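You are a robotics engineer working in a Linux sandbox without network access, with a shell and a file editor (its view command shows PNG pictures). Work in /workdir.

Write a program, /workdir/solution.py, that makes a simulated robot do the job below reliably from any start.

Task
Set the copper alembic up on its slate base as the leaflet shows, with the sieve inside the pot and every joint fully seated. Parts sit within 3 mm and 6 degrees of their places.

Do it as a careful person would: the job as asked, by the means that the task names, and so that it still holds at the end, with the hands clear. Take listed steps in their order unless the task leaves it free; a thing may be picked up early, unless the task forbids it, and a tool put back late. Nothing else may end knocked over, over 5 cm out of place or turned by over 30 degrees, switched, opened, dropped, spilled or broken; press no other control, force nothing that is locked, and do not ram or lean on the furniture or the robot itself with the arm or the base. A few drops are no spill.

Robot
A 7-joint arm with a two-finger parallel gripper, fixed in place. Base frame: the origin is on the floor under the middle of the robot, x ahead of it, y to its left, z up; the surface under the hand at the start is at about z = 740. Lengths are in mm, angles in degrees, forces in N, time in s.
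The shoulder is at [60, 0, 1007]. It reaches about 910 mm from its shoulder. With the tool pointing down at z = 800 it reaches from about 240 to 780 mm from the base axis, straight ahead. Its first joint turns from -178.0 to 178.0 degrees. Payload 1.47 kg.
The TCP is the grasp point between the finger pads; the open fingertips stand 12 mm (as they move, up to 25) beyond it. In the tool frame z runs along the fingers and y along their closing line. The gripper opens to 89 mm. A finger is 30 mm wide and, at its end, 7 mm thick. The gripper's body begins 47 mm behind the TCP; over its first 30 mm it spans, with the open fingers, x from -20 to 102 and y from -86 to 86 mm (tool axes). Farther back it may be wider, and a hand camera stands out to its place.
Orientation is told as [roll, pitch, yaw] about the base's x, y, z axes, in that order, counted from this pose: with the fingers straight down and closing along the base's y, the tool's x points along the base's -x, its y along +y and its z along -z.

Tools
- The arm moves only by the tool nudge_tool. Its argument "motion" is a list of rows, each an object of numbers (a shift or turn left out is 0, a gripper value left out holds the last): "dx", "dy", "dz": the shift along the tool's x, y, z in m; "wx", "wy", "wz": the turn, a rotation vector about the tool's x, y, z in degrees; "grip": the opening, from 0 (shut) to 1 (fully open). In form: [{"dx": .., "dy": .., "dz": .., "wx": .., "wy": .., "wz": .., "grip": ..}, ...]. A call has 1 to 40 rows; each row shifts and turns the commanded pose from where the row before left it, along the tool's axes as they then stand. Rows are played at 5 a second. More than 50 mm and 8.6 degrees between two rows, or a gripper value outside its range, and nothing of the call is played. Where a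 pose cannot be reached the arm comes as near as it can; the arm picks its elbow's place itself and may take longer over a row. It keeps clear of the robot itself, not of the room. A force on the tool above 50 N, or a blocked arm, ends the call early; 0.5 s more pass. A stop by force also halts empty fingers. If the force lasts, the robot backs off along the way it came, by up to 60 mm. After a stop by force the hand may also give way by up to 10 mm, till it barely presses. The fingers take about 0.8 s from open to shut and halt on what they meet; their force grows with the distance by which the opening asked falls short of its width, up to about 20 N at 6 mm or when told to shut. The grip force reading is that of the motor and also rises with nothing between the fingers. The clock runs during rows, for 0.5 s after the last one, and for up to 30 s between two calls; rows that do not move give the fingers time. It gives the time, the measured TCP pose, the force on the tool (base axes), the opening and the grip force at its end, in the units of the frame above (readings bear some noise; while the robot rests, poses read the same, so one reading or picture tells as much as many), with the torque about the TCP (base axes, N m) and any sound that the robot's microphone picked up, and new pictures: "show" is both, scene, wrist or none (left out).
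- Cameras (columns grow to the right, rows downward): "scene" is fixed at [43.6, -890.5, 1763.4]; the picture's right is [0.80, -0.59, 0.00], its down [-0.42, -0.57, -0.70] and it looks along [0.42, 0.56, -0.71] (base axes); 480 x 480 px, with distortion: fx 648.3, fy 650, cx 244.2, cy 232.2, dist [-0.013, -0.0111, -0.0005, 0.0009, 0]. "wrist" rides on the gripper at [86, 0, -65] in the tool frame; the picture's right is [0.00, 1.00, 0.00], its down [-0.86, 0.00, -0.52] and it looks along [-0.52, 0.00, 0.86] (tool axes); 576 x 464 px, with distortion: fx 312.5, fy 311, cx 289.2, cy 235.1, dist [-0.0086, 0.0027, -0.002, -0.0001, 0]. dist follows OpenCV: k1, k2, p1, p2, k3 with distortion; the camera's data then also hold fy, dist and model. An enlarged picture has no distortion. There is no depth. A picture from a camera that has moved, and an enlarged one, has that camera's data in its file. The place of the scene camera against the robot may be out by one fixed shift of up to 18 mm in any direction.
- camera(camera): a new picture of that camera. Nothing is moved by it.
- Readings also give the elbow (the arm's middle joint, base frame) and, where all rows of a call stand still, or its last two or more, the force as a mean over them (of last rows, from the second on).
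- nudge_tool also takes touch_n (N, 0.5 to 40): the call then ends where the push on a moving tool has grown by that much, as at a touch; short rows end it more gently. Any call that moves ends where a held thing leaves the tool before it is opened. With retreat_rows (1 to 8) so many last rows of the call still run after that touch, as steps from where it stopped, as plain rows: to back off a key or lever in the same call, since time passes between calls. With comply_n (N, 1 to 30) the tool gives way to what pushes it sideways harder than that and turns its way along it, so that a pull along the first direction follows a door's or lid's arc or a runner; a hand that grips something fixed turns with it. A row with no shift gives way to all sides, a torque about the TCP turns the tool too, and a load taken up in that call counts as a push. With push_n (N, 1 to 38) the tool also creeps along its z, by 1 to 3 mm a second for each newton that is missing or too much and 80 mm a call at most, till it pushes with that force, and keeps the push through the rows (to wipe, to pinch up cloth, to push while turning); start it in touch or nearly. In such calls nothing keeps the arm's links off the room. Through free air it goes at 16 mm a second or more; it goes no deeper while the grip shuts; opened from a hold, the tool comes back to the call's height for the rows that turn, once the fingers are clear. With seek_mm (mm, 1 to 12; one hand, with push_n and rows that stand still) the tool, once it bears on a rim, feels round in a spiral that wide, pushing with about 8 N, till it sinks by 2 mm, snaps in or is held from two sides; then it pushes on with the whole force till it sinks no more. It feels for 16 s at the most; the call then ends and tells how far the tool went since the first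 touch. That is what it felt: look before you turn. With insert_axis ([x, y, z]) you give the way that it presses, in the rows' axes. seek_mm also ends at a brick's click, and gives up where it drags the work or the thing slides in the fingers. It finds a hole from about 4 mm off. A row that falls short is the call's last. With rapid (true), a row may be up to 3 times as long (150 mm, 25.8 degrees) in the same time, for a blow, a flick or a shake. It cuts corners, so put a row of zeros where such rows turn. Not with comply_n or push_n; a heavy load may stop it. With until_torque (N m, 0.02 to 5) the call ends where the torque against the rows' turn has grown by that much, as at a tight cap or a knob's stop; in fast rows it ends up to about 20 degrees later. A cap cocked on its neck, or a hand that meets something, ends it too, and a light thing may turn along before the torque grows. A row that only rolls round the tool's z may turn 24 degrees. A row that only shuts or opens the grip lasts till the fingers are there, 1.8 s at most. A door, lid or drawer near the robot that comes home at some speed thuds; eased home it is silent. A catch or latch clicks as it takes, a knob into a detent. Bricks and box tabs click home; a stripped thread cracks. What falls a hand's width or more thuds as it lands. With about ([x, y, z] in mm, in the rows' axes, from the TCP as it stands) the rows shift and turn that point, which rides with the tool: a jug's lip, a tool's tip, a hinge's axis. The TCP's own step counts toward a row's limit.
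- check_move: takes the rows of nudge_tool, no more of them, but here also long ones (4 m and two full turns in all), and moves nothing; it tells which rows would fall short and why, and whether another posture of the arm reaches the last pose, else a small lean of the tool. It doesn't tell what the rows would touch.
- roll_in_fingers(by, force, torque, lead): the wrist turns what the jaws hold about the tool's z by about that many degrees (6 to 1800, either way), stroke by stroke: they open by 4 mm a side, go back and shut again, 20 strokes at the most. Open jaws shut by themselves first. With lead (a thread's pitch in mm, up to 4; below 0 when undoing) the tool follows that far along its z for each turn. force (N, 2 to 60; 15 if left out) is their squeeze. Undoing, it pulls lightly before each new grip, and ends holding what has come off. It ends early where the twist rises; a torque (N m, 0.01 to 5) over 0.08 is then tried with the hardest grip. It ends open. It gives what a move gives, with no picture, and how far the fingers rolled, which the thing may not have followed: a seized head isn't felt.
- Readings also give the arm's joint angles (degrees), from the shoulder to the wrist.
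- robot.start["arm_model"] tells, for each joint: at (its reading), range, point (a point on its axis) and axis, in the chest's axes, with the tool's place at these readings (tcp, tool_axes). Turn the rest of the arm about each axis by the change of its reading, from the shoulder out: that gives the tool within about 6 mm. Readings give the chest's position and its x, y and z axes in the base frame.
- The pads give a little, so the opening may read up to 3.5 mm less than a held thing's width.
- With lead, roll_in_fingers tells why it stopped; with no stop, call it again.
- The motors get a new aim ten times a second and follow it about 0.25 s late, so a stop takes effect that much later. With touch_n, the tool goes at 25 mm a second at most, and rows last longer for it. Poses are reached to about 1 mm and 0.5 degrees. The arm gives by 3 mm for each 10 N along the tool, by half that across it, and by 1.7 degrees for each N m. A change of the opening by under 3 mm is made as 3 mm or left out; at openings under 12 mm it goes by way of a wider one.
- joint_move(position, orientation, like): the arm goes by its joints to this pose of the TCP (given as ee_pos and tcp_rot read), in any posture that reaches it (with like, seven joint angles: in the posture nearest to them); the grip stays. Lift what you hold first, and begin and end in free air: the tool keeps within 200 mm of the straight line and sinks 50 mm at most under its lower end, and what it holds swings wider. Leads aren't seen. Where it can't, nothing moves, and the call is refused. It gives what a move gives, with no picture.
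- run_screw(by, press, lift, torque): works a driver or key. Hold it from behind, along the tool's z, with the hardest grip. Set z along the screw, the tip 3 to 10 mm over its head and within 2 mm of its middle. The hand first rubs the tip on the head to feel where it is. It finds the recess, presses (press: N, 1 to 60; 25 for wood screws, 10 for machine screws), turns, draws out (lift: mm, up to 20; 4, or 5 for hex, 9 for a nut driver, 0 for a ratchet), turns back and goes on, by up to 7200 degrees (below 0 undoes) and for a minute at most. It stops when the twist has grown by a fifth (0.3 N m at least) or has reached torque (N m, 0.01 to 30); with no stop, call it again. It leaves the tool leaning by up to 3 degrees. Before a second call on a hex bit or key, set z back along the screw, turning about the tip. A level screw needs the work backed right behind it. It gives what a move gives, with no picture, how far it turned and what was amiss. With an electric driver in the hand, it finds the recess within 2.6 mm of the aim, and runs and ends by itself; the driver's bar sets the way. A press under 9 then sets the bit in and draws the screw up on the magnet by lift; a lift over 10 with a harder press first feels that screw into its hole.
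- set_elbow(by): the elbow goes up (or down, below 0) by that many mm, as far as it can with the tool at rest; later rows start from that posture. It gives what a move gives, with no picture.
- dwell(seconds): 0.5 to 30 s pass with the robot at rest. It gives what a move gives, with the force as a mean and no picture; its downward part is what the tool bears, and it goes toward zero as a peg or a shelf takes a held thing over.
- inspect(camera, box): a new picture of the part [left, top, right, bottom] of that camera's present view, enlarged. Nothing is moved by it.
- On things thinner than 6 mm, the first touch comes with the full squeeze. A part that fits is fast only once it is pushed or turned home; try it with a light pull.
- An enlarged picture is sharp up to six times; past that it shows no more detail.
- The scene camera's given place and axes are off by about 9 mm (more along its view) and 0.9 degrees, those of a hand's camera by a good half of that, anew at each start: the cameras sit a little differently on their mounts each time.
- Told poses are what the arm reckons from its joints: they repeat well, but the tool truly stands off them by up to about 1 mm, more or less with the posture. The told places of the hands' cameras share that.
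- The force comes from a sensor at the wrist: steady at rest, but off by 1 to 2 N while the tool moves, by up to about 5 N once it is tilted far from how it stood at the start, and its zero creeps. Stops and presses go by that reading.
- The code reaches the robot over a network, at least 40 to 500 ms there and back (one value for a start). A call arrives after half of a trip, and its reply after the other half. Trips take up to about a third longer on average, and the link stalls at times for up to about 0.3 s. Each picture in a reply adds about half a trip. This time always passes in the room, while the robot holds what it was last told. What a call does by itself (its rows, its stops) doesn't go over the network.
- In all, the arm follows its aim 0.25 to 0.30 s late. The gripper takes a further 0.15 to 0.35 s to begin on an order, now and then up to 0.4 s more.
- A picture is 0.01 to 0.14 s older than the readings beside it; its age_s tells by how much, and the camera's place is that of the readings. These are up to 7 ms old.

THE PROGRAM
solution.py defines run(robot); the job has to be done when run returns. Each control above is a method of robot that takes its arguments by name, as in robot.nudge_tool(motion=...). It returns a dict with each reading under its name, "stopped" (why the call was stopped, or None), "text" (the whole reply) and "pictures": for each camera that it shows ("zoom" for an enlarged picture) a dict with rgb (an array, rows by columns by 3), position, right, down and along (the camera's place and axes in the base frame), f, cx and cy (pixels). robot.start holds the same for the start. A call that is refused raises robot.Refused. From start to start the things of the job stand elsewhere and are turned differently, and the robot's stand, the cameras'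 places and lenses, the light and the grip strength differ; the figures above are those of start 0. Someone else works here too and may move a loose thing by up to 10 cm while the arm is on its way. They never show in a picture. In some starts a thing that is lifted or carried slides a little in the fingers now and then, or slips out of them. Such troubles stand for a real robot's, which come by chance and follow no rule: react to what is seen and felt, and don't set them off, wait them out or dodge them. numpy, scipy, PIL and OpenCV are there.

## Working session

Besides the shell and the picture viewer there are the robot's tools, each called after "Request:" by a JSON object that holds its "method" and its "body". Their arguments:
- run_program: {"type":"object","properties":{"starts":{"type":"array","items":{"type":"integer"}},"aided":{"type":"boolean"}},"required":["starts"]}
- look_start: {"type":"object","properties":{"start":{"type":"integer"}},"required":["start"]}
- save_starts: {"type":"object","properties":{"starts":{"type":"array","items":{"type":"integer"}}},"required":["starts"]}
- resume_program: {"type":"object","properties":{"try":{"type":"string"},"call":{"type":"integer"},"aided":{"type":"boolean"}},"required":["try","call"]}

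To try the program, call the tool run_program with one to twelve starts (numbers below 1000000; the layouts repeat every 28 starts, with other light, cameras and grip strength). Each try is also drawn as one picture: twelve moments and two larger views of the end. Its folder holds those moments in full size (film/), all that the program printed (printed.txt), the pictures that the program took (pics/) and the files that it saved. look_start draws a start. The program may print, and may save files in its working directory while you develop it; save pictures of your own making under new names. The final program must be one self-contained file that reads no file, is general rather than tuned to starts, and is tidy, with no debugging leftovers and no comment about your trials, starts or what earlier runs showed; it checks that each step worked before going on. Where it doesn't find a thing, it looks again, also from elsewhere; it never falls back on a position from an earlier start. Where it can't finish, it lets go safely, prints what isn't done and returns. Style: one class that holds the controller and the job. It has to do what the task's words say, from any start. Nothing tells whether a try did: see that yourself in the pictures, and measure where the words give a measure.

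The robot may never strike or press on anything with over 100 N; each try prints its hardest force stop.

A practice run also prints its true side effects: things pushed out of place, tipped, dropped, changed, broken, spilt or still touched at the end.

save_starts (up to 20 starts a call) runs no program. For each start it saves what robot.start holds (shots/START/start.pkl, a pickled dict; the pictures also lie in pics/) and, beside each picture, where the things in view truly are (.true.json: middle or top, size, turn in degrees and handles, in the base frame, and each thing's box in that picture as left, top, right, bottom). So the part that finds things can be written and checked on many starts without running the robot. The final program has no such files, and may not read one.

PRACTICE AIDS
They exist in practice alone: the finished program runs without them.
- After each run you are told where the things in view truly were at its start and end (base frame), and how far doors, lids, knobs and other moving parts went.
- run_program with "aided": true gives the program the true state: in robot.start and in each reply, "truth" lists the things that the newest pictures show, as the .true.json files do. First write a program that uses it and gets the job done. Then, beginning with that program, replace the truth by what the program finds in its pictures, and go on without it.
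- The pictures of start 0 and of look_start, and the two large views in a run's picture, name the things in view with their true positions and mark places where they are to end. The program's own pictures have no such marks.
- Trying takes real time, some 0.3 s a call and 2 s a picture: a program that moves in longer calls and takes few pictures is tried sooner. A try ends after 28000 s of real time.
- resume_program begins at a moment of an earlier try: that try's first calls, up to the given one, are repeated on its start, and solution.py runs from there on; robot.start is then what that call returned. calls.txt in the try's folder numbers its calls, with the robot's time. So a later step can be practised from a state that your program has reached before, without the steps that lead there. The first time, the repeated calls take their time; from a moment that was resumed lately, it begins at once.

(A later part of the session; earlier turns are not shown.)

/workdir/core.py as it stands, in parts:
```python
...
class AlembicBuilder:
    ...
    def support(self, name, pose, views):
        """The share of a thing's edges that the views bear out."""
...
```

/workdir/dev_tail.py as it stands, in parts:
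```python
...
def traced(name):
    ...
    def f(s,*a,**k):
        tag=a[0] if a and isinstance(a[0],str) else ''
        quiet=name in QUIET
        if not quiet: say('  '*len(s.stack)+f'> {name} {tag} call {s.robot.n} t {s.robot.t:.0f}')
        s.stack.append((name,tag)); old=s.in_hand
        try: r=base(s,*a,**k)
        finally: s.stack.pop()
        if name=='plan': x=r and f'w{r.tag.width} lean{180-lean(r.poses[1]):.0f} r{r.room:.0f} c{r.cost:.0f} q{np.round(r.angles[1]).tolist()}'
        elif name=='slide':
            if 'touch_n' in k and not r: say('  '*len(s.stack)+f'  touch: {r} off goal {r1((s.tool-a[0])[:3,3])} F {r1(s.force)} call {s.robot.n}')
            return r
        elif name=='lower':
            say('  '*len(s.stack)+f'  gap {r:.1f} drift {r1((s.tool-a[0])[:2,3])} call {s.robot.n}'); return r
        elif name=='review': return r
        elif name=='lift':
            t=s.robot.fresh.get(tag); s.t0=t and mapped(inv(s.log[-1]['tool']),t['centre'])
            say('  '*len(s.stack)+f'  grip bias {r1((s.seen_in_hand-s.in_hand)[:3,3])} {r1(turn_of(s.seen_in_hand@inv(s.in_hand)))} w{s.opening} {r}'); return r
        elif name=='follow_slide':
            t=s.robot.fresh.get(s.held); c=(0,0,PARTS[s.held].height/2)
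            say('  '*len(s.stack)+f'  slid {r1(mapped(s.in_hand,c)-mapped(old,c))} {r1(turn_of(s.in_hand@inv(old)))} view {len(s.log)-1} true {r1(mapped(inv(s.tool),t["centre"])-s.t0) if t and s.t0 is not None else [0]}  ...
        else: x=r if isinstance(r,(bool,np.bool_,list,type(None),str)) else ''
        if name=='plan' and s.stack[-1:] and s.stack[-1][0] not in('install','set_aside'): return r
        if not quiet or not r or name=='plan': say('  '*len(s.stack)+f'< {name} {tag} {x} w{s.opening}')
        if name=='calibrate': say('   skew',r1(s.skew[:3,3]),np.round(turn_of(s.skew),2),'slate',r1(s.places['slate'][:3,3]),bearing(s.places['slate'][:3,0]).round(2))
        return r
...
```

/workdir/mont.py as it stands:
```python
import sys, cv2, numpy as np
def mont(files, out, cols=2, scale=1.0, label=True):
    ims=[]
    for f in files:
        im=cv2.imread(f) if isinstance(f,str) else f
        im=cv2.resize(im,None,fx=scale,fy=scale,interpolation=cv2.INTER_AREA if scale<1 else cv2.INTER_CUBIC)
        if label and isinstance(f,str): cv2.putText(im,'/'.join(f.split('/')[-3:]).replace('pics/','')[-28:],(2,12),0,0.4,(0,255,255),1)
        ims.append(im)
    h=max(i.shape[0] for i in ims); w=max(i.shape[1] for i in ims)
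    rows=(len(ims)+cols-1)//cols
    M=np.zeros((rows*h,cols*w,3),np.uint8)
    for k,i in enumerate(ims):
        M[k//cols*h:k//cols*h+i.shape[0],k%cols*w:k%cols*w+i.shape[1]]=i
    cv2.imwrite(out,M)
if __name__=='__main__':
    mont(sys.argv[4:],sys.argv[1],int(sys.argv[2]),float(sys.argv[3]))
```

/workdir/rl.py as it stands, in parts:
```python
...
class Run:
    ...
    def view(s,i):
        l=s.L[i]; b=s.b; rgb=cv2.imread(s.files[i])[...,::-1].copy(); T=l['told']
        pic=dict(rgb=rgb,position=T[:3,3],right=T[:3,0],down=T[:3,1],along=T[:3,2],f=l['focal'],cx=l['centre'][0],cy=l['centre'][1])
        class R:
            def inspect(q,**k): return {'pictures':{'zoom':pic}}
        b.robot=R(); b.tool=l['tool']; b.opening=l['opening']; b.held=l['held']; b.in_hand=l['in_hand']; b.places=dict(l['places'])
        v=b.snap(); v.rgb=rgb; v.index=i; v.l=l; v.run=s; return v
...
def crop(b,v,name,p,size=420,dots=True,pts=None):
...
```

```bash
cd /workdir && python3 st.py runs/014_start{0,4,5,6,7,8}
```

```text
== runs/014_start0
  found rest m0.20 x0.06 e0 lean0
  found stove m0.23 x0.19 e2 lean0
  found dome m0.20 x0.13 e2 lean0
  found column m0.20 x0.13 e1 lean0
  found receiver m0.18 x0.12 e5 lean0
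  found coil m0.18 x0.14 e2 lean86
  found neck m0.17 x0.07 e0 lean0
  > set_aside thermometer call 73 t 115
  < set_aside thermometer False w88.9
  receiver slid [0.0, 0.0, 0.0] [-0.0, -0.0, 0.0] view 26 true [-0.2, 0.2, 44.8] err [-0.1, -0.4, -0.8] tilt 0.1/0
  receiver slid [0.0, 0.0, 0.0] [0.0, 0.0, -0.0] view 28 true [-0.6, -0.2, 44.8] err [0.3, -1.0, -0.8] tilt 0.2/0
  > look_again burner call 107 t 194
  < look_again burner False w88.9
  > look_again burner call 156 t 264
  < look_again burner False w88.9
  > look_again burner call 204 t 341
  < look_again burner False w88.9
  > look_again burner call 251 t 417
  < look_again burner False w88.9
  < install burner False w88.9
  end calls 300 t 496.0 cpu 90.781786763
  gaps rec-0.1
== runs/014_start4
  found receiver m0.29 x0.23 e2 lean0
  found burner m0.22 x0.11 e0 lean0
  receiver slid [-0.0, -0.1, -0.5] [-0.0, -0.3, 0.0] view 26 true [0.3, 0.1, 45.0] err [1.0, 0.1, 0.8] tilt 0.5/0
  receiver slid [-1.9, -0.3, 2.3] [-0.1, 2.4, 0.0] view 28 true [0.0, -0.1, 44.8] err [1.9, 1.8, -1.7] tilt 2.7/1
  burner slid [-0.0, 0.0, 0.0] [-0.0, -0.0, -0.0] view 34 true [0.3, -0.1, 45.3] err [-0.2, 1.0, -1.4] tilt 0.4/0
  burner slid [-0.0, 0.0, 0.0] [-0.0, -0.0, 0.0] view 36 true [-0.2, 0.6, 45.4] err [0.9, 0.3, -1.3] tilt 0.1/0
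  stand slid [-0.0, -0.0, -0.0] [0.0, 0.0, -0.0] view 42 true [-0.6, -0.5, 43.9] err [-0.3, 1.3, 0.2] tilt 0.1/0
  stand slid [0.1, -0.7, -0.1] [0.1, 0.1, -0.0] view 44 true [-0.6, -0.2, 44.7] err [1.6, 0.1, 1.1] tilt 0.3/0
  STOP 208 nudge_tool stopped in row 9: the held thing left the tool; the commanded pose is now the measured one F [0.4, 0.4, 0.5] w 38.0
  grip bias [-0.6, -0.9, -0.3] [0.2, -0.4, -0.0] w38.0 False
  < take stove False w38.0
  > look_again stove call 208 t 344
  found stove m0.39 x0.00 e2 lean0
  stove slid [0.0, -0.0, 0.0] [0.0, -0.0, -0.0] view 58 true [0.3, -0.2, 44.0] err [0.4, 1.4, 0.3] tilt 0.0/0
  stove slid [0.1, 0.1, 0.2] [-0.1, 0.0, -0.0] view 60 true [-0.1, 0.8, 43.9] err [0.7, 0.8, -0.0] tilt 0.1/0
  bucket slid [-0.0, -0.0, 0.0] [-0.0, -0.0, -0.0] view 66 true [0.1, 0.5, 45.2] err [1.6, 0.1, 0.5] tilt 0.0/0
  bucket slid [0.1, 0.0, -0.3] [-0.1, 0.1, -0.0] view 68 true [-0.4, -0.3, 44.7] err [0.4, 0.9, 0.3] tilt 0.1/0
  pot slid [0.0, -0.0, 0.0] [-0.0, -0.0, -0.0] view 74 true [-0.5, 0.9, 44.8] err [1.0, -0.3, 0.1] tilt 0.2/0
  pot slid [0.0, -0.0, 0.0] [-0.0, -0.0, 0.0] view 76 true [-0.2, 0.5, 45.3] err [0.4, -0.2, 0.6] tilt 0.2/0
  sieve slid [0.0, 0.0, 0.0] [0.0, 0.0, -0.0] view 82 true [0.1, 0.4, 45.0] err [1.2, 0.0, 0.3] tilt 0.3/0
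  sieve slid [0.0, 0.0, 0.0] [0.0, 0.0, 0.0] view 84 true [0.6, -0.1, 45.4] err [0.8, 0.9, 0.7] tilt 0.2/0
  coil slid [-0.2, -0.1, -0.2] [-0.0, 0.0, -0.1] view 90 true [0.5, -0.7, 44.5] err [2.5, -1.4, -0.7] tilt 89.2/90
  < look_closely bucket False w18.1
  coil slid [0.5, 0.5, -0.2] [-0.0, 0.3, 0.2] view 91 true [2.4, 2.3, 43.1] err [0.8, 1.8, 3.1] tilt 0.5/0
  coil gap 2.4 drift [0.4, 0.4] call 391
  column slid [-0.6, 0.1, 0.2] [0.0, -0.2, 0.0] view 97 true [0.1, 0.2, 44.6] err [0.0, 1.3, -0.3] tilt 0.2/0
  column slid [0.3, -0.5, -0.0] [-0.0, 0.2, 0.0] view 99 true [0.7, -0.7, 45.5] err [0.1, 1.2, 0.6] tilt 0.1/0
  dome slid [0.0, -0.6, 0.2] [0.1, 0.1, 0.0] view 105 true [0.0, 0.3, 44.9] err [1.5, 0.3, -0.0] tilt 0.1/0
  dome slid [0.0, 0.0, 0.0] [0.0, 0.0, 0.0] view 107 true [0.7, -0.4, 45.0] err [0.8, 0.5, 0.1] tilt 0.1/0
  neck slid [-0.0, -0.0, -0.0] [0.0, 0.0, -0.0] view 113 true [-0.7, 0.2, 45.2] err [0.7, -0.1, -1.0] tilt 0.3/0
  neck slid [-0.3, 0.0, -0.8] [0.1, -0.6, 0.2] view 116 true [-1.0, -0.1, 45.7] err [1.0, -0.1, 0.3] tilt 0.6/0
  fit thermometer [118] u0.37 d [-1.5, -1.5, 0.0] [0.0, 0.0, 0.0] err [0.3, 0.5, 0.3] tilt 0.0/0
  thermometer slid [3.4, 0.1, -3.7] [-0.2, 0.3, -0.0] view 122 true [0.1, -0.2, 45.0] err [2.7, -1.4, 4.0] tilt 0.3/0
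  thermometer slid [0.6, -0.6, 1.9] [0.3, -0.2, -0.0] view 124 true [-0.4, -0.2, 48.0] err [4.1, 0.7, 5.1] tilt 0.3/0
  thermometer gap 22.2 drift [0.3, 0.0] call 534
  thermometer slid [-0.9, 0.1, 0.2] [0.2, -0.7, 0.0] view 125 true [-0.2, -0.2, 48.1] err [3.0, 0.7, 5.0] tilt 0.5/0
  thermometer slid [0.0, 0.0, -0.0] [-0.0, 0.0, -0.0] view 127 true [-0.3, 0.1, 47.8] err [3.2, 0.9, 4.7] tilt 0.3/0
  thermometer gap 4.4 drift [0.4, -0.3] call 548
  thermometer slid [0.0, 0.0, -0.0] [-0.0, 0.0, -0.0] view 128 true [-0.5, 0.4, 47.9] err [3.4, 1.2, 4.8] tilt 0.4/0
  thermometer slid [0.0, 0.0, -0.0] [-0.0, -0.0, -0.0] view 129 true [0.4, 0.4, 47.9] err [2.5, 1.2, 4.8] tilt 0.4/0
  thermometer gap 4.1 drift [0.7, 0.1] call 560
  thermometer slid [0.0, 0.0, -0.0] [-0.0, 0.0, 0.0] view 130 true [-0.0, 0.1, 47.8] err [2.8, 0.9, 4.7] tilt 0.3/1
  thermometer slid [0.0, 0.0, -0.0] [-0.0, 0.0, -0.0] view 131 true [-0.1, 0.2, 47.4] err [3.0, 1.0, 4.3] tilt 0.4/1
  thermometer gap 22.2 drift [0.8, 0.1] call 570
  thermometer slid [0.0, 0.0, -0.0] [-0.0, 0.0, -0.0] view 132 true [0.3, 0.5, 47.6] err [2.5, 1.3, 4.5] tilt 0.3/1
  thermometer slid [0.0, 0.0, -0.0] [-0.0, 0.0, -0.0] view 133 true [-0.0, 0.2, 47.4] err [2.9, 1.0, 4.3] tilt 0.4/0
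  thermometer gap 4.0 drift [0.6, -0.3] call 582
  thermometer slid [-0.3, 0.3, 4.7] [0.2, -0.5, 0.0] view 134 true [0.3, 0.9, 52.7] err [2.2, 1.4, 4.9] tilt 0.5/1
  thermometer slid [0.0, 0.0, 0.0] [0.0, -0.0, -0.0] view 135 true [-0.3, 0.3, 52.8] err [2.7, 0.8, 5.0] tilt 0.3/1
  thermometer gap 22.4 drift [0.5, -0.0] call 592
  < put thermometer False w33.2
  < install thermometer False w33.2
  end calls 593 t 970.7 cpu 98.636817134
  gaps rec-1.4 bur-0.2 sta0.5 sto-0.5 buc0.0 pot-0.2 sie0.1 coi2.4 col-0.4 dom-0.4 nec-1.7 the22.2 the4.4 the4.1 the22.2 the4.0 the22.4
== runs/014_start5
  receiver slid [-0.3, -0.0, 0.7] [0.0, -0.2, -0.0] view 26 true [-0.3, -0.1, 45.8] err [-1.0, -0.8, -1.2] tilt 0.3/0
  receiver slid [-0.1, -0.0, -0.3] [0.1, 0.2, -0.0] view 28 true [-1.6, -0.0, 45.1] err [-0.0, -0.1, -1.6] tilt 0.3/0
  fit burner [31] u0.58 d [-1.4, 0.7, -0.8] [0.2, 2.0, -0.0] err [-1.2, -0.7, -3.1] tilt 2.0/0
  burner slid [-1.3, -0.5, 1.1] [0.1, -1.1, -0.1] view 34 true [18.7, -0.3, 41.3] err [-0.6, -0.4, -3.5] tilt 1.1/0
  burner slid [-0.3, 0.4, -0.1] [-0.1, 0.4, 0.0] view 36 true [19.7, 0.9, 41.1] err [-1.6, -0.6, -3.1] tilt 0.3/1
  stand slid [0.0, 0.0, 0.0] [-0.0, 0.0, -0.0] view 42 true [-0.1, 0.1, 44.9] err [-0.2, -0.3, -1.4] tilt 0.0/0
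  stand slid [0.0, 0.0, 0.0] [-0.0, 0.0, -0.0] view 44 true [-0.2, -0.8, 44.9] err [0.0, -0.9, -1.4] tilt 0.1/0
  stove slid [0.0, 0.4, 0.2] [-0.2, -0.1, 0.0] view 50 true [0.7, 0.5, 44.4] err [-0.2, -0.6, -1.1] tilt 0.2/0
  stove slid [0.0, 0.0, 0.0] [-0.0, -0.0, 0.0] view 52 true [0.2, -0.1, 44.0] err [0.1, -1.3, -1.5] tilt 0.2/0
  bucket slid [-0.5, 0.0, -0.0] [-0.1, 0.0, -0.0] view 58 true [-1.1, -0.2, 45.0] err [-1.0, -0.8, -1.3] tilt 0.1/0
  bucket slid [-0.0, 0.0, -0.0] [-0.0, -0.0, -0.0] view 60 true [-1.6, 0.0, 45.2] err [-0.5, -1.0, -1.1] tilt 0.4/0
  pot slid [0.5, 0.1, 0.1] [-0.2, 0.3, 0.0] view 66 true [0.6, 0.2, 45.0] err [0.2, -1.0, -1.4] tilt 0.2/0
  pot slid [-0.0, -0.1, -0.5] [0.0, 0.1, -0.0] view 68 true [0.2, 0.5, 45.5] err [0.1, -0.7, -0.4] tilt 0.3/0
  sieve slid [0.0, 0.0, 0.0] [-0.0, -0.0, 0.0] view 74 true [0.2, 0.5, 44.9] err [-0.0, -1.5, -1.4] tilt 0.0/0
  sieve slid [0.3, 0.3, 0.3] [-0.2, -0.1, -0.0] view 76 true [-0.7, 0.8, 44.9] err [-0.3, -0.3, -1.7] tilt 0.2/0
  coil slid [-0.6, 0.1, -0.0] [-0.0, 0.5, 0.2] view 82 true [-0.5, 0.5, 44.0] err [-1.4, 0.1, -0.8] tilt 90.4/90
  < look_closely bucket False w17.6
  coil slid [0.7, -0.3, 0.3] [-0.1, -0.1, -0.1] view 83 true [-0.2, 0.6, 44.3] err [-0.9, 0.4, 0.6] tilt 0.1/1
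  column slid [-0.4, -0.0, -0.0] [-0.1, -0.2, 0.0] view 89 true [0.1, 0.4, 44.5] err [0.3, -0.7, -1.7] tilt 0.3/0
  column slid [-0.0, 0.0, 0.0] [-0.0, 0.0, -0.0] view 91 true [-0.1, 0.7, 45.2] err [0.4, -0.5, -1.0] tilt 0.2/0
  dome slid [-0.0, 0.0, 0.0] [-0.0, 0.0, 0.0] view 97 true [-0.4, -0.4, 44.7] err [0.8, -0.5, -1.6] tilt 0.2/0
  dome slid [0.0, 0.0, 0.0] [0.0, 0.0, 0.0] view 99 true [-0.3, -0.9, 45.0] err [0.2, -1.3, -1.3] tilt 0.3/0
  neck slid [-0.0, 0.0, 0.0] [-0.0, 0.0, 0.0] view 105 true [9.5, -0.0, 43.6] err [0.8, -1.9, -2.2] tilt 0.0/0
  neck slid [-0.0, 0.0, 0.0] [-0.0, -0.0, 0.0] view 108 true [9.5, -0.1, 42.8] err [1.0, -1.9, -3.0] tilt 0.0/0
  neck gap -2.5 drift [1.0, -0.4] call 452
  thermometer slid [1.9, 0.3, -2.7] [0.0, -0.2, 0.0] view 114 true [-0.2, 0.6, 44.5] err [-0.7, 2.0, 1.9] tilt 0.2/1
  thermometer slid [-0.0, 0.0, 0.0] [-0.0, -0.0, 0.0] view 116 true [-0.1, 0.3, 44.0] err [-1.6, 1.0, 1.4] tilt 0.3/1
  thermometer gap 2.8 drift [0.2, 0.4] call 491
  end calls 497 t 855.4 cpu 81.93062463300001
  gaps rec-0.1 bur-0.2 sta0.1 sto-0.2 buc-0.1 pot0.3 sie-0.2 coi1.9 col-0.5 dom-0.3 nec-2.5 the2.8
== runs/014_start6
  < swing  False w89.0
  < travel  False w89.0
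  found burner m0.23 x0.08 e1 lean0
  found sieve m0.22 x0.16 e1 lean0
  found receiver m0.17 x0.15 e306 lean86 NOTE wrong
  > set_aside receiver call 71 t 117
  < set_aside receiver False w89.0
  burner slid [0.0, 0.0, 0.5] [-0.1, -0.5, -0.0] view 25 true [0.5, -0.5, 44.3] err [-1.0, 0.4, -3.1] tilt 0.5/0
  burner slid [0.0, -0.0, 0.0] [0.0, 0.0, 0.0] view 27 true [0.3, -0.7, 45.1] err [-0.9, 0.4, -2.3] tilt 0.2/0
  > set_aside receiver call 104 t 195
  < set_aside receiver False w89.0
  > look_again receiver call 104 t 195
  found receiver m0.17 x0.16 e306 lean95 NOTE wrong
  > set_aside receiver call 118 t 212
  < set_aside receiver False w89.0
  > look_again receiver call 118 t 212
  found receiver m0.17 x0.17 e306 lean89 NOTE wrong
  > set_aside receiver call 132 t 232
  < set_aside receiver False w89.0
  > look_again receiver call 132 t 232
  found receiver m0.19 x0.18 e306 lean94 NOTE wrong
  > set_aside receiver call 146 t 252
  < set_aside receiver False w89.0
  > look_again receiver call 146 t 252
  found receiver m0.17 x0.17 e306 lean97 NOTE wrong
  < install receiver False w89.0
  end calls 160 t 272.4 cpu 52.607896421
  gaps bur-0.3
== runs/014_start7
  receiver slid [-0.6, -0.3, 0.3] [-0.0, -0.4, 0.0] view 26 true [1.0, -0.2, 45.4] err [0.2, -0.7, 0.0] tilt 0.4/0
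  receiver slid [-0.2, 0.2, 0.9] [0.0, 1.0, -0.0] view 28 true [1.1, 0.6, 45.0] err [-0.3, -0.8, -1.2] tilt 1.0/0
  burner slid [-1.0, -0.2, 0.5] [-0.1, -0.8, 0.0] view 34 true [-0.4, -0.2, 45.2] err [0.5, 0.5, -2.4] tilt 0.9/0
  burner slid [0.6, 0.7, 0.2] [-0.0, -0.1, -0.0] view 36 true [0.4, 1.0, 45.7] err [0.6, -0.4, -2.1] tilt 0.2/1
  stand slid [0.2, -0.3, 0.2] [0.1, -0.0, -0.0] view 42 true [0.3, 0.1, 43.9] err [0.4, -0.4, -0.4] tilt 0.2/0
  stand slid [0.2, 0.1, -0.6] [0.0, -0.0, 0.0] view 44 true [-0.3, 0.4, 43.2] err [-0.3, -0.4, -0.5] tilt 0.3/0
  stove slid [0.0, 0.0, 0.0] [-0.0, 0.0, 0.0] view 50 true [0.0, 0.7, 44.0] err [-0.0, 0.2, -0.1] tilt 0.1/0
  stove slid [-0.0, -0.4, -0.0] [-0.0, -0.1, -0.0] view 52 true [0.2, 0.5, 43.6] err [0.2, -0.0, -0.5] tilt 0.1/0
  pot slid [0.8, -0.2, -0.5] [-0.1, 0.3, 0.0] view 58 true [9.4, -0.5, 44.7] err [-0.5, 0.1, -0.1] tilt 0.4/0
  pot slid [-0.0, 0.0, -0.0] [0.0, -0.0, 0.0] view 60 true [9.4, -0.2, 45.2] err [-0.6, 0.0, 0.4] tilt 0.3/1
  bucket slid [0.1, 0.0, 0.5] [0.0, 0.0, 0.0] view 66 true [-9.7, -0.0, 43.7] err [0.1, 0.4, -0.8] tilt 0.2/0
  bucket slid [0.0, 0.0, 0.0] [0.0, 0.0, -0.0] view 68 true [-9.1, -0.8, 44.7] err [-0.1, -0.7, 0.0] tilt 0.2/0
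  coil slid [0.0, -0.0, 0.0] [0.0, 0.0, 0.0] view 74 true [-0.3, -0.3, 45.0] err [0.8, 0.1, -0.1] tilt 0.1/0
  coil slid [0.0, -0.0, 0.0] [0.0, 0.0, 0.0] view 76 true [0.7, 0.4, 44.7] err [-0.5, 0.1, -0.4] tilt 0.4/0
  sieve slid [0.0, 0.0, -0.0] [-0.0, 0.0, 0.0] view 82 true [0.5, -0.3, 44.6] err [0.4, -0.4, -0.5] tilt 0.1/0
  sieve slid [0.0, 0.0, -0.0] [-0.0, 0.0, -0.0] view 84 true [0.1, -1.0, 45.0] err [-0.0, 0.3, -0.1] tilt 0.0/0
  column slid [0.0, -0.0, 0.0] [0.0, 0.0, -0.0] view 90 true [-0.9, 0.1, 45.3] err [-0.1, -0.1, 0.2] tilt 0.2/0
  column slid [-0.1, 0.1, -0.1] [-0.0, 0.1, 0.0] view 92 true [-0.4, 0.3, 44.9] err [0.4, -0.1, -0.1] tilt 0.2/0
  STOP 417 nudge_tool stopped in row 7: the held thing left the tool; the commanded pose is now the measured one F [0.3, -0.8, -1.2] w 0.0
  grip bias [-0.5, 0.8, 0.4] [0.1, 0.0, -0.0] w0.0 False
  < take dome False w0.0
  > look_again dome call 417 t 755
  found dome m0.44 x0.00 e0 lean0
  dome slid [0.4, -0.1, 0.7] [0.1, 0.4, -0.0] view 106 true [-0.3, 0.1, 45.7] err [-0.6, -0.2, -0.1] tilt 0.4/0
  dome slid [0.1, -0.2, -0.6] [0.2, 0.4, -0.0] view 108 true [-0.3, -0.1, 45.2] err [-0.7, -0.0, -0.0] tilt 0.4/1
  neck slid [0.0, -0.0, 0.0] [0.0, 0.0, 0.0] view 114 true [0.7, -0.6, 45.0] err [0.8, -0.3, -0.6] tilt 0.0/1
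  neck slid [0.5, -0.1, -0.1] [0.2, 0.2, -0.2] view 117 true [0.6, -0.8, 44.0] err [0.5, 0.1, -1.5] tilt 0.3/1
  neck gap -2.3 drift [0.5, 0.2] call 494
  thermometer slid [2.8, 0.1, -2.9] [0.2, -1.0, -0.0] view 123 true [0.4, 0.1, 44.7] err [-0.4, 3.1, 2.5] tilt 1.0/0
  thermometer slid [0.0, 0.0, 0.0] [-0.0, -0.0, 0.0] view 125 true [0.4, 0.3, 44.6] err [-2.0, 2.3, 2.5] tilt 0.3/1
  thermometer gap 3.4 drift [-0.1, 1.3] call 531
  thermometer slid [-0.6, 0.0, 1.5] [0.1, 0.1, 0.0] view 126 true [0.8, 0.2, 44.8] err [-1.2, 1.7, 1.2] tilt 0.3/1
  thermometer slid [-0.8, -0.1, 0.1] [0.1, -0.3, -0.0] view 128 true [0.8, 0.4, 44.4] err [-0.9, 0.9, 0.6] tilt 0.8/0
  end calls 550 t 986.9 cpu 78.142400488
  gaps rec-1.2 bur-0.3 sta0.2 sto0.0 pot0.2 buc0.1 coi0.1 sie0.1 col-0.3 dom-0.4 nec-2.3 the3.4 the1.2
== runs/014_start8
  fit burner [22] u0.58 d [-0.6, -0.2, 0.0] [0.0, 0.0, -0.0] err [0.5, -0.1, -3.6] tilt 0.0/0
  fit burner [23] u0.64 d [-0.4, -0.3, -0.6] [-1.0, 0.5, 0.0] err [0.2, -0.4, -4.2] tilt 1.1/0
  fit burner [24] u0.57 d [-0.3, -0.3, -0.5] [-1.3, 0.7, -0.0] err [0.3, -0.5, -4.2] tilt 1.5/0
  burner slid [-0.7, -0.2, 0.0] [-0.1, -0.7, -0.0] view 26 true [0.6, -0.2, 44.8] err [-0.1, -0.1, -4.9] tilt 0.7/0
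  burner slid [0.2, 0.3, 0.0] [0.0, -0.0, -0.0] view 28 true [0.7, -0.7, 44.9] err [0.6, -0.4, -4.8] tilt 0.1/1
  fit burner [29] u0.57 d [0.8, 0.8, 0.0] [0.0, 0.0, 0.0] err [0.9, 0.2, -3.6] tilt 0.0/0
  receiver slid [-0.2, 0.2, 0.2] [0.0, -0.3, 0.0] view 34 true [0.0, -0.2, 44.3] err [0.1, -0.0, -2.5] tilt 0.4/0
  receiver slid [0.0, 0.0, 0.0] [0.0, -0.0, -0.0] view 36 true [0.0, -1.0, 43.8] err [0.6, -0.6, -3.0] tilt 0.2/0
  stove slid [0.0, -0.0, 0.0] [0.0, -0.0, -0.0] view 42 true [-0.9, 0.0, 45.1] err [0.7, 1.0, -2.5] tilt 0.0/0
  stove slid [-0.1, 0.2, 0.5] [-0.1, 0.1, -0.0] view 44 true [-0.1, -0.4, 45.0] err [0.9, -0.5, -3.1] tilt 0.2/0
  stand slid [0.0, 0.0, 0.0] [0.0, -0.0, -0.0] view 50 true [-10.2, -0.7, 45.3] err [0.6, -0.4, -2.2] tilt 0.2/0
  stand slid [0.0, 0.0, 0.0] [0.0, -0.0, -0.0] view 52 true [-10.7, -0.0, 44.6] err [0.3, 0.2, -2.8] tilt 0.3/0
  fit pot [55] u0.60 d [-0.2, -0.7, -1.3] [1.0, -0.6, -0.0] err [0.9, -0.3, -3.9] tilt 1.2/0
  pot slid [0.0, 0.0, -0.0] [-0.0, 0.0, -0.0] view 58 true [-0.4, 0.1, 44.1] err [1.3, 0.5, -2.5] tilt 0.1/0
  pot slid [0.2, -0.0, -0.4] [-0.0, 0.4, 0.0] view 60 true [0.1, 0.2, 44.2] err [1.1, 0.1, -2.0] tilt 0.4/0
  fit bucket [63] u0.69 d [-0.9, -0.7, -1.0] [-0.1, 0.3, 0.0] err [-0.2, -1.6, -3.6] tilt 0.3/0
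  fit bucket [64] u0.72 d [-1.0, -0.3, -0.4] [-0.0, 0.3, 0.0] err [-0.4, -1.2, -3.1] tilt 0.3/0
  bucket slid [-0.0, -0.1, 0.3] [0.0, -0.0, 0.0] view 66 true [0.2, -0.1, 44.8] err [0.5, 0.3, -3.2] tilt 0.1/0
  bucket slid [0.1, 0.5, -0.2] [-0.1, 0.1, -0.0] view 68 true [-0.4, -0.9, 44.7] err [1.6, -0.4, -3.0] tilt 0.2/1
  fit sieve [71] u0.58 d [-0.1, -0.3, -0.6] [0.3, 0.8, -0.0] err [0.0, -0.9, -3.2] tilt 0.9/0
  fit sieve [72] u0.65 d [-0.2, -0.2, -0.6] [0.4, 1.0, 0.0] err [-0.2, -0.8, -3.3] tilt 1.0/0
  sieve slid [-0.0, -0.0, -0.0] [0.0, -0.0, 0.0] view 74 true [-0.3, -0.5, 45.2] err [0.3, -0.1, -2.4] tilt 0.0/0
  sieve slid [-0.0, -0.0, -0.0] [0.0, -0.0, 0.0] view 76 true [-0.2, -0.1, 44.6] err [0.4, 0.3, -3.0] tilt 0.3/0
  fit coil [79] u0.54 d [-0.3, 0.6, -2.4] [-0.2, 0.3, -0.0] err [0.8, 0.5, -4.1] tilt 90.2/90
  fit coil [80] u0.49 d [-0.4, 0.2, -1.3] [-0.1, 0.3, 0.0] err [0.8, 0.1, -3.1] tilt 90.1/90
  coil slid [-0.0, -0.0, -0.0] [0.0, -0.0, 0.0] view 82 true [0.4, 0.5, 45.1] err [0.8, 0.2, -1.7] tilt 90.0/89
  < look_closely bucket False w18.0
  coil slid [-0.0, -0.0, -0.0] [0.0, 0.0, 0.0] view 83 true [0.2, 0.4, 45.7] err [0.2, 1.3, -0.1] tilt 0.2/1
  coil gap 2.1 drift [-0.6, 1.4] call 355
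  fit column [86] u0.61 d [-0.3, -1.0, -0.8] [0.4, 0.0, 0.0] err [0.8, -1.1, -3.4] tilt 0.4/0
  fit column [87] u0.63 d [-0.8, -1.2, -0.6] [0.2, -0.3, -0.0] err [0.4, -1.3, -3.2] tilt 0.4/0
  column slid [0.0, -0.0, 0.0] [-0.0, -0.0, -0.0] view 89 true [-0.3, 0.5, 45.2] err [1.1, 0.8, -2.4] tilt 0.0/0
  column slid [0.0, -0.0, 0.0] [-0.0, -0.0, -0.0] view 91 true [0.1, -0.0, 45.7] err [1.1, -0.1, -1.9] tilt 0.3/0
  fit dome [94] u0.71 d [-0.4, -0.2, -1.3] [0.1, -0.5, -0.0] err [0.9, -0.7, -4.0] tilt 0.5/0
  fit dome [95] u0.74 d [-0.5, -0.4, -0.6] [0.1, -0.3, 0.0] err [0.8, -0.9, -3.2] tilt 0.3/0
  dome slid [-0.1, 0.5, 0.4] [-0.2, 0.2, -0.0] view 97 true [0.4, 0.6, 45.4] err [0.6, -0.6, -2.6] tilt 0.3/0
  dome slid [0.0, -0.0, -0.0] [-0.0, -0.0, 0.0] view 99 true [-0.0, 1.2, 45.0] err [0.9, -0.1, -3.0] tilt 0.4/0
  fit neck [101] u0.62 d [-1.0, -0.5, 0.0] [0.0, 0.0, -0.0] err [0.6, -0.9, -3.1] tilt 0.0/0
  neck slid [0.0, -0.0, -0.0] [0.0, 0.0, 0.0] view 105 true [0.1, 0.8, 45.4] err [0.7, -1.1, -3.7] tilt 0.0/0
  neck slid [0.0, -0.0, -0.0] [0.0, 0.0, 0.0] view 108 true [-0.2, 0.4, 45.2] err [0.8, -0.6, -3.9] tilt 0.3/0
  neck gap -2.4 drift [0.3, -0.1] call 468
  fit thermometer [111] u0.34 d [0.4, 0.2, -0.1] [0.5, -0.8, -0.0] err [0.9, -1.0, -2.7] tilt 0.9/0
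  fit thermometer [112] u0.34 d [0.1, -0.1, 0.0] [-0.2, -0.0, 0.0] err [0.6, -1.3, -2.6] tilt 0.2/0
  thermometer slid [0.6, 0.1, 0.1] [-0.3, -0.0, -0.0] view 114 true [-0.3, -0.1, 45.0] err [1.2, 0.3, -2.8] tilt 0.2/1
  thermometer slid [-0.0, 0.0, 0.0] [0.0, 0.0, 0.0] view 116 true [-0.9, -0.4, 45.6] err [1.4, 1.4, -2.2] tilt 0.2/0
  end calls 508 t 981.8 cpu 87.475892458
  gaps bur-0.4 rec-0.3 sto-0.8 sta0.2 pot0.2 buc-1.0 sie0.2 coi2.1 col-0.1 dom-0.5 nec-2.4 the-0.0
```

```bash
cd /workdir && sed -i "s/t=s.robot.fresh.get(tag); s.t0=/t=s.log[-1]['truth'].get(tag); s.t0=/" dev_tail.py && cat rl.py t18.py sh.py; ls runs; head -30 runs/014_start0/dbg.txt; head -32 runs/014_start6/dbg.txt
```

```text
import glob,pickle,cv2,numpy as np
import core
from core import *
from offl import Fake,NAMES,pose_of,NECK_IN_REST
from mont import mont
class Run:
    def __init__(s,d):
        s.d=d; D=pickle.load(open(d+'/log.pkl','rb')); s.L=D['log']; s.b=AlembicBuilder(Fake(D['start'])); s.b.skew=D['skew']; s.end=D['places']
        s.files=sorted(glob.glob(d+'/pics/*_zoom.png'),key=lambda f:int(f.split('/')[-1].split('_')[0])); s.b.table=s.end['slate'][2,3]
        if len(s.files)!=len(s.L): print('count mismatch',d,len(s.files),len(s.L))
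    def view(s,i):
        l=s.L[i]; b=s.b; rgb=cv2.imread(s.files[i])[...,::-1].copy(); T=l['told']
        pic=dict(rgb=rgb,position=T[:3,3],right=T[:3,0],down=T[:3,1],along=T[:3,2],f=l['focal'],cx=l['centre'][0],cy=l['centre'][1])
        class R:
            def inspect(q,**k): return {'pictures':{'zoom':pic}}
        b.robot=R(); b.tool=l['tool']; b.opening=l['opening']; b.held=l['held']; b.in_hand=l['in_hand']; b.places=dict(l['places'])
        v=b.snap(); v.rgb=rgb; v.index=i; v.l=l; v.run=s; return v
    def survey(s): return [s.view(i) for i,l in enumerate(s.L[:24]) if l['stack'] and l['stack'][0][0]=='survey']
    def use(s,v): s.b.places=dict(v.l['places']); return s.b
def sightings(r,name,extra=True):
    """(view index, pose, kind)"""
    out=[]
    for i,l in enumerate(r.L):
        top=l['stack'][-1] if l['stack'] else ('','')
        t=l['truth'].get(name)
        if top==('sharpen',name): p=l['places'][name]; kind='look'
        elif top[0]=='still_held' and l['held']==name: p=l['tool']@l['in_hand']; kind='hand'
        elif top[0]=='extra' and extra and t and name in l['places']: p=l['places'][name]; kind='extra'
        else: continue
        if t and name in PARTS:
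            d=np.array(t['centre'])-mapped(p,(0,0,PARTS[name].height/2))
            if norm(d)>12 and kind!='extra': continue
            if abs(d[2])>2.5 and kind!='hand': p=frame(d)@p
        out.append((i,p,kind))
    return out
def crop(b,v,name,p,size=420,dots=True,pts=None):
    cam=v.told@b.skew; w=pixels(v,mapped(inv(cam),mapped(p,MODELS[name].skin if pts is None else pts)))
    H,W=v.rgb.shape[:2]; lo=np.clip(w.min(0)-8,0,[W,H]); hi=np.clip(w.max(0)+8,0,[W,H]); k=size/max((hi-lo).max(),40); o=(lo+hi)/2-size/2/k
    im=cv2.warpAffine(v.rgb[...,::-1],np.array([[k,0,-o[0]*k],[0,k,-o[1]*k]]),(size,size),flags=cv2.INTER_CUBIC)
    if im.mean()<110 or name=='stove': im=(255*(im/255.)**0.7).astype(np.uint8)
    if dots:
        _,e,_,_=b.edges_in(name,p,v)
        for x in e: cv2.circle(im,tuple(np.round((x-o)*k*8).astype(int)),7,(0,255,0),-1,cv2.LINE_AA,3)
    cv2.putText(im,f'{v.run.d[-7:]} {v.index}',(2,12),0,0.4,(255,0,0)); return im
def refit(r,name,i,p,kind):
    v=r.view(i); b=r.use(v); t=1.5*(name=='neck' or lean(p)>20)
    p2,u=b.fit(name,p,[v],(1.5,1.5,0.7,0.3,0.3,t),about=frame(mapped(p,MODELS[name].middle)),reach=3)
    return v,p2,u
if __name__=='__main__':
    import sys
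    name=sys.argv[1]; ims=[]
    for a in sys.argv[2:]:
        d,idx=a.split(':'); r=Run('runs/'+d); S=sightings(r,name)
        if not idx: print(d,[(i,k) for i,p,k in S]); continue
        for i,p,k in S:
            if str(i) in idx.split(','):
                v,p2,u=refit(r,name,i,p,k); ims.append(crop(r.b,v,name,p2))
    if ims: mont(ims,'tmp/m.png',3)
from t11 import *
def one(d):
    r=Run(d); T={}
    V=r.survey()
    for l in r.L[:V[-1].index+1]: T.update(l['truth'])
    v0=r.view(0); b=r.b; sl=r.end['slate']; out=d[-7:]; t=time.time()
    sk=b.skew; b.skew=np.eye(4); b.places={}; v0=r.view(0); b.table_colour=commonest_colour([v0])
    b.search(['slate'],[v0],frame(mapped(spin(15),(560,0,740))),(-330,330,-420,420))
    out+=' slate '+(str(np.round(b.places['slate'][:3,3]-sl[:3,3]))+str(round(bearing((inv(sl)@b.places['slate'])[:3,0]),1)) if b.places else 'NONE')
    b.skew=sk; V=r.survey(); b.table_colour=commonest_colour(V); b.places={'slate':sl}
    b.search(['rest','leaflet'],V,sl); b.search(list(PARTS),V,sl); b.find_clutter(V)
    for n in MODELS:
        tp=truepose(n,T,sl); m=MODELS[n].middle
        if tp is None: continue
        if n not in b.places: out+=f' |{n} NONE'; continue
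        e=norm(mapped(b.places[n],m)-mapped(tp,m))
        if e>3.5 or not alike(n,tp,b.places[n]): out+=f' |{n} e{e:.0f} lean{lean(b.places[n]):.0f}'
    im=np.full((320,520,3),255,np.uint8); px=lambda P:(mapped(inv(sl),P)[:,:2]*(.5,-.5)+(300,200)).astype(int)
    for n,p in b.places.items():
        for q in px(mapped(p,MODELS[n].skin)): cv2.circle(im,tuple(q),0,(200,150,0))
    for q,z in zip(px(b.clutter[1:]),b.clutter[1:,2]-740): cv2.circle(im,tuple(q),1,(0,int(np.clip(2*z,0,255)),255-int(np.clip(2*z,0,255))),-1)
    for k,tt in T.items():
        if k not in MODELS: cv2.circle(im,tuple(px([tt['centre']])[0]),int(tt['size'][0]/4),(0,0,0))
    cv2.putText(im,d[-7:],(2,12),0,0.4,(0,0,0))
    return out+f' {len(b.clutter)} {time.time()-t:.0f}s',im
if __name__=='__main__':
    import multiprocessing as mp
    cv2.setNumThreads(1); ims=[]
    for o,im in mp.Pool(2).imap(one,ALL): print(o,flush=True); ims.append(im)
    mont(ims[:12],'tmp/m.png',3)
from rl import *
import sys
ims=[]
for a in sys.argv[1:]:
    d,name,idx=a.split(':'); r=Run('runs/'+d)
    for i in map(int,idx.split(',')):
        v=r.view(i); l=v.l; b=r.use(v)
        if name=='-': ims.append(cv2.resize(v.rgb[...,::-1],(480,384))); continue
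        p=l['tool']@l['in_hand'] if l['held']==name else l['places'][name]
        p,u=b.fit(name,p,[v],(2,2,.3*(l['held']==name),0,0,0),frame(mapped(p,MODELS[name].middle)))
        ims.append(crop(b,v,name,p,384))
mont(ims,'tmp/m.png',4)
002_start1
004_start0
005_start0
006_start0
007_start16
007_start20
007_start27
008_start4
009_start4
010_start0
010_start2
010_start20
011_start20
012_start1
012_start10
012_start14
012_start16
012_start18
012_start23
012_start26
012_start3
012_start5
012_start7
013_start1
013_start10
014_start0
014_start4
014_start5
014_start6
014_start7
014_start8
> find_slate  call 0 t 0
   found slate m0.38 x0.00 e0 lean0 
  > calibrate  call 4 t 7
  < calibrate  True w88.9
   skew [0.4, -2.0, 9.4] [ 0.79  0.51 -0.45] slate [609.8, -190.6, 739.4] -88.94
< find_slate  True w88.9
> survey  call 28 t 49
   found leaflet m0.31 x0.00 e0 lean0 
   found rest m0.20 x0.06 e0 lean0 
   found thermometer m0.27 x0.18 e0 lean0 
   found stand m0.26 x0.10 e2 lean0 
   found bucket m0.25 x0.13 e4 lean0 
   found pot m0.24 x0.14 e2 lean0 
   found jar m0.24 x0.17 e5 lean0 
   found stove m0.23 x0.19 e2 lean0 
   found dome m0.20 x0.13 e2 lean0 
   found column m0.20 x0.13 e1 lean0 
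   found receiver m0.18 x0.12 e5 lean0 
   found coil m0.18 x0.14 e2 lean86 
   found neck m0.17 x0.07 e0 lean0 
< survey  None w88.9
> hemmed_in  call 73 t 115
< hemmed_in  [('thermometer', np.float64(11.433685470169719))] w88.9
> set_aside thermometer call 73 t 115
  < plan thermometer None w88.9
< set_aside thermometer False w88.9
> install receiver call 73 t 115
  < plan receiver w30 lean0 r52 c0 q[-34.0, 16.0, -0.0, 133.0, -0.0, 31.0, -5.0] w88.9
  > take receiver call 73 t 115
       fit receiver [22] u0.60 d [0.6, 4.5, 0.0] [0.0, 0.0, -0.0] err [-0.3, 0.0, -0.6] tilt 0.0/0
> find_slate  call 0 t 0
   found slate m0.42 x0.00 e0 lean0 
  > calibrate  call 4 t 7
      < swing  False w89.0
    < travel  False w89.0
  < calibrate  True w89.0
   skew [-1.9, 2.0, -2.1] [0.03 0.54 0.61] slate [494.5, 296.7, 739.1] -45.42
< find_slate  True w89.0
> survey  call 25 t 48
   found leaflet m0.57 x0.00 e0 lean0 
   found rest m0.30 x0.00 e0 lean0 
   found thermometer m0.44 x0.02 e0 lean0 
   found dome m0.39 x0.18 e1 lean0 
   found stove m0.38 x0.25 e1 lean0 
   found column m0.37 x0.18 e1 lean0 
   found pot m0.35 x0.18 e1 lean0 
   found jar m0.34 x0.13 e1 lean0 
   found stand m0.31 x0.12 e1 lean0 
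   found neck m0.28 x0.04 e2 lean0 
   found coil m0.24 x0.13 e1 lean91 
   found bucket m0.24 x0.12 e1 lean0 
   found burner m0.23 x0.08 e1 lean0 
   found sieve m0.22 x0.16 e1 lean0 
   found receiver m0.17 x0.15 e306 lean86 NOTE wrong
< survey  None w89.0
> hemmed_in  call 71 t 117
< hemmed_in  [('receiver', 0)] w89.0
> set_aside receiver call 71 t 117
  < plan receiver None w89.0
< set_aside receiver False w89.0
> install burner call 71 t 117
  < plan burner w34 lean0 r34 c0 q[52.0, 30.0, 0.0, 111.0, 0.0, 40.0, 82.0] w89.0
```

```bash
cd /workdir && grep -H skew runs/01[234]*/dbg.txt | cut -c6-; cat > t20.py <<'E'
from rl import *
import sys
r=Run('runs/'+sys.argv[1]); ims=[]
for i,l in enumerate(r.L):
    if l['stack'] and l['stack'][-1][0]=='calibrate':
        v=r.view(i); b=r.b; b.places={}
        print(i,b.support('slate',r.end['slate'],[v]))
        ims.append(crop(b,v,'slate',r.end['slate'],500))
mont(ims,'tmp/m.png',4)
E
OMP_NUM_THREADS=1 python3 t20.py 014_start0
```

```text
012_start1/dbg.txt:   skew [2.8, 2.8, 3.9] [ 0.37 -0.45 -0.01] slate [529.9, 332.7, 740.0] -44.78
012_start10/dbg.txt:   skew [-0.2, 2.8, 3.9] [ 0.36 -0.49 -0.83] slate [494.8, 368.5, 739.7] -44.71
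012_start14/dbg.txt:   skew [0.6, -4.1, -0.7] [ 0.46  0.18 -0.27] slate [560.2, 59.9, 739.7] -89.91
012_start16/dbg.txt:   skew [-3.5, 4.8, -3.0] [-0.34  0.01  0.15] slate [459.0, 261.4, 739.8] -44.92
012_start18/dbg.txt:   skew [-1.3, -1.3, 4.1] [-0.1  -0.25  0.29] slate [458.8, 403.9, 740.1] -45.04
012_start23/dbg.txt:   skew [3.9, -2.2, -3.7] [-1.18  0.23 -0.06] slate [565.9, 155.1, 737.7] -45.18
012_start26/dbg.txt:   skew [3.5, 0.4, -11.6] [ 0.21 -0.02 -0.17] slate [459.8, 260.7, 739.7] -89.57
012_start3/dbg.txt:   skew [0.5, 4.8, 3.5] [-0.05 -0.02  0.11] slate [423.7, 368.7, 741.0] -45.04
012_start5/dbg.txt:   skew [5.3, 3.1, 5.3] [-0.1   0.27  0.07] slate [529.9, 331.8, 738.9] -45.06
012_start7/dbg.txt:   skew [-2.9, -0.9, -8.5] [ 0.16 -0.79  0.  ] slate [389.0, 403.3, 739.4] -45.01
013_start1/dbg.txt:   skew [2.5, 2.9, 4.0] [ 0.39 -0.44  0.32] slate [529.9, 332.6, 739.7] -45.08
013_start10/dbg.txt:   skew [-0.5, 1.9, 3.9] [ 0.15 -0.41 -0.76] slate [494.9, 368.5, 739.6] -44.77
014_start0/dbg.txt:   skew [0.4, -2.0, 9.4] [ 0.79  0.51 -0.45] slate [609.8, -190.6, 739.4] -88.94
014_start4/dbg.txt:   skew [-4.7, -4.2, -1.5] [-0.32  0.44  0.67] slate [511.0, -90.1, 740.3] -90.38
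014_start5/dbg.txt:   skew [4.9, 2.3, 5.5] [-0.25  0.31  0.19] slate [530.0, 331.8, 738.7] -45.19
014_start6/dbg.txt:   skew [-1.9, 2.0, -2.1] [0.03 0.54 0.61] slate [494.5, 296.7, 739.1] -45.42
014_start7/dbg.txt:   skew [-2.5, -0.1, -8.9] [ 0.31 -0.86 -0.06] slate [388.9, 403.3, 739.9] -44.95
014_start8/dbg.txt:   skew [-4.2, -4.2, 1.6] [ 0.09 -0.17 -0.01] slate [425.2, 367.6, 737.4] -44.93
1 0.2371688504326802
2 0.2742994020985596
3 0.25381047541146473
4 0.2557668350214122
5 0.35309001117366545
6 0.3759063979616401
7 0.2634855527147052
```

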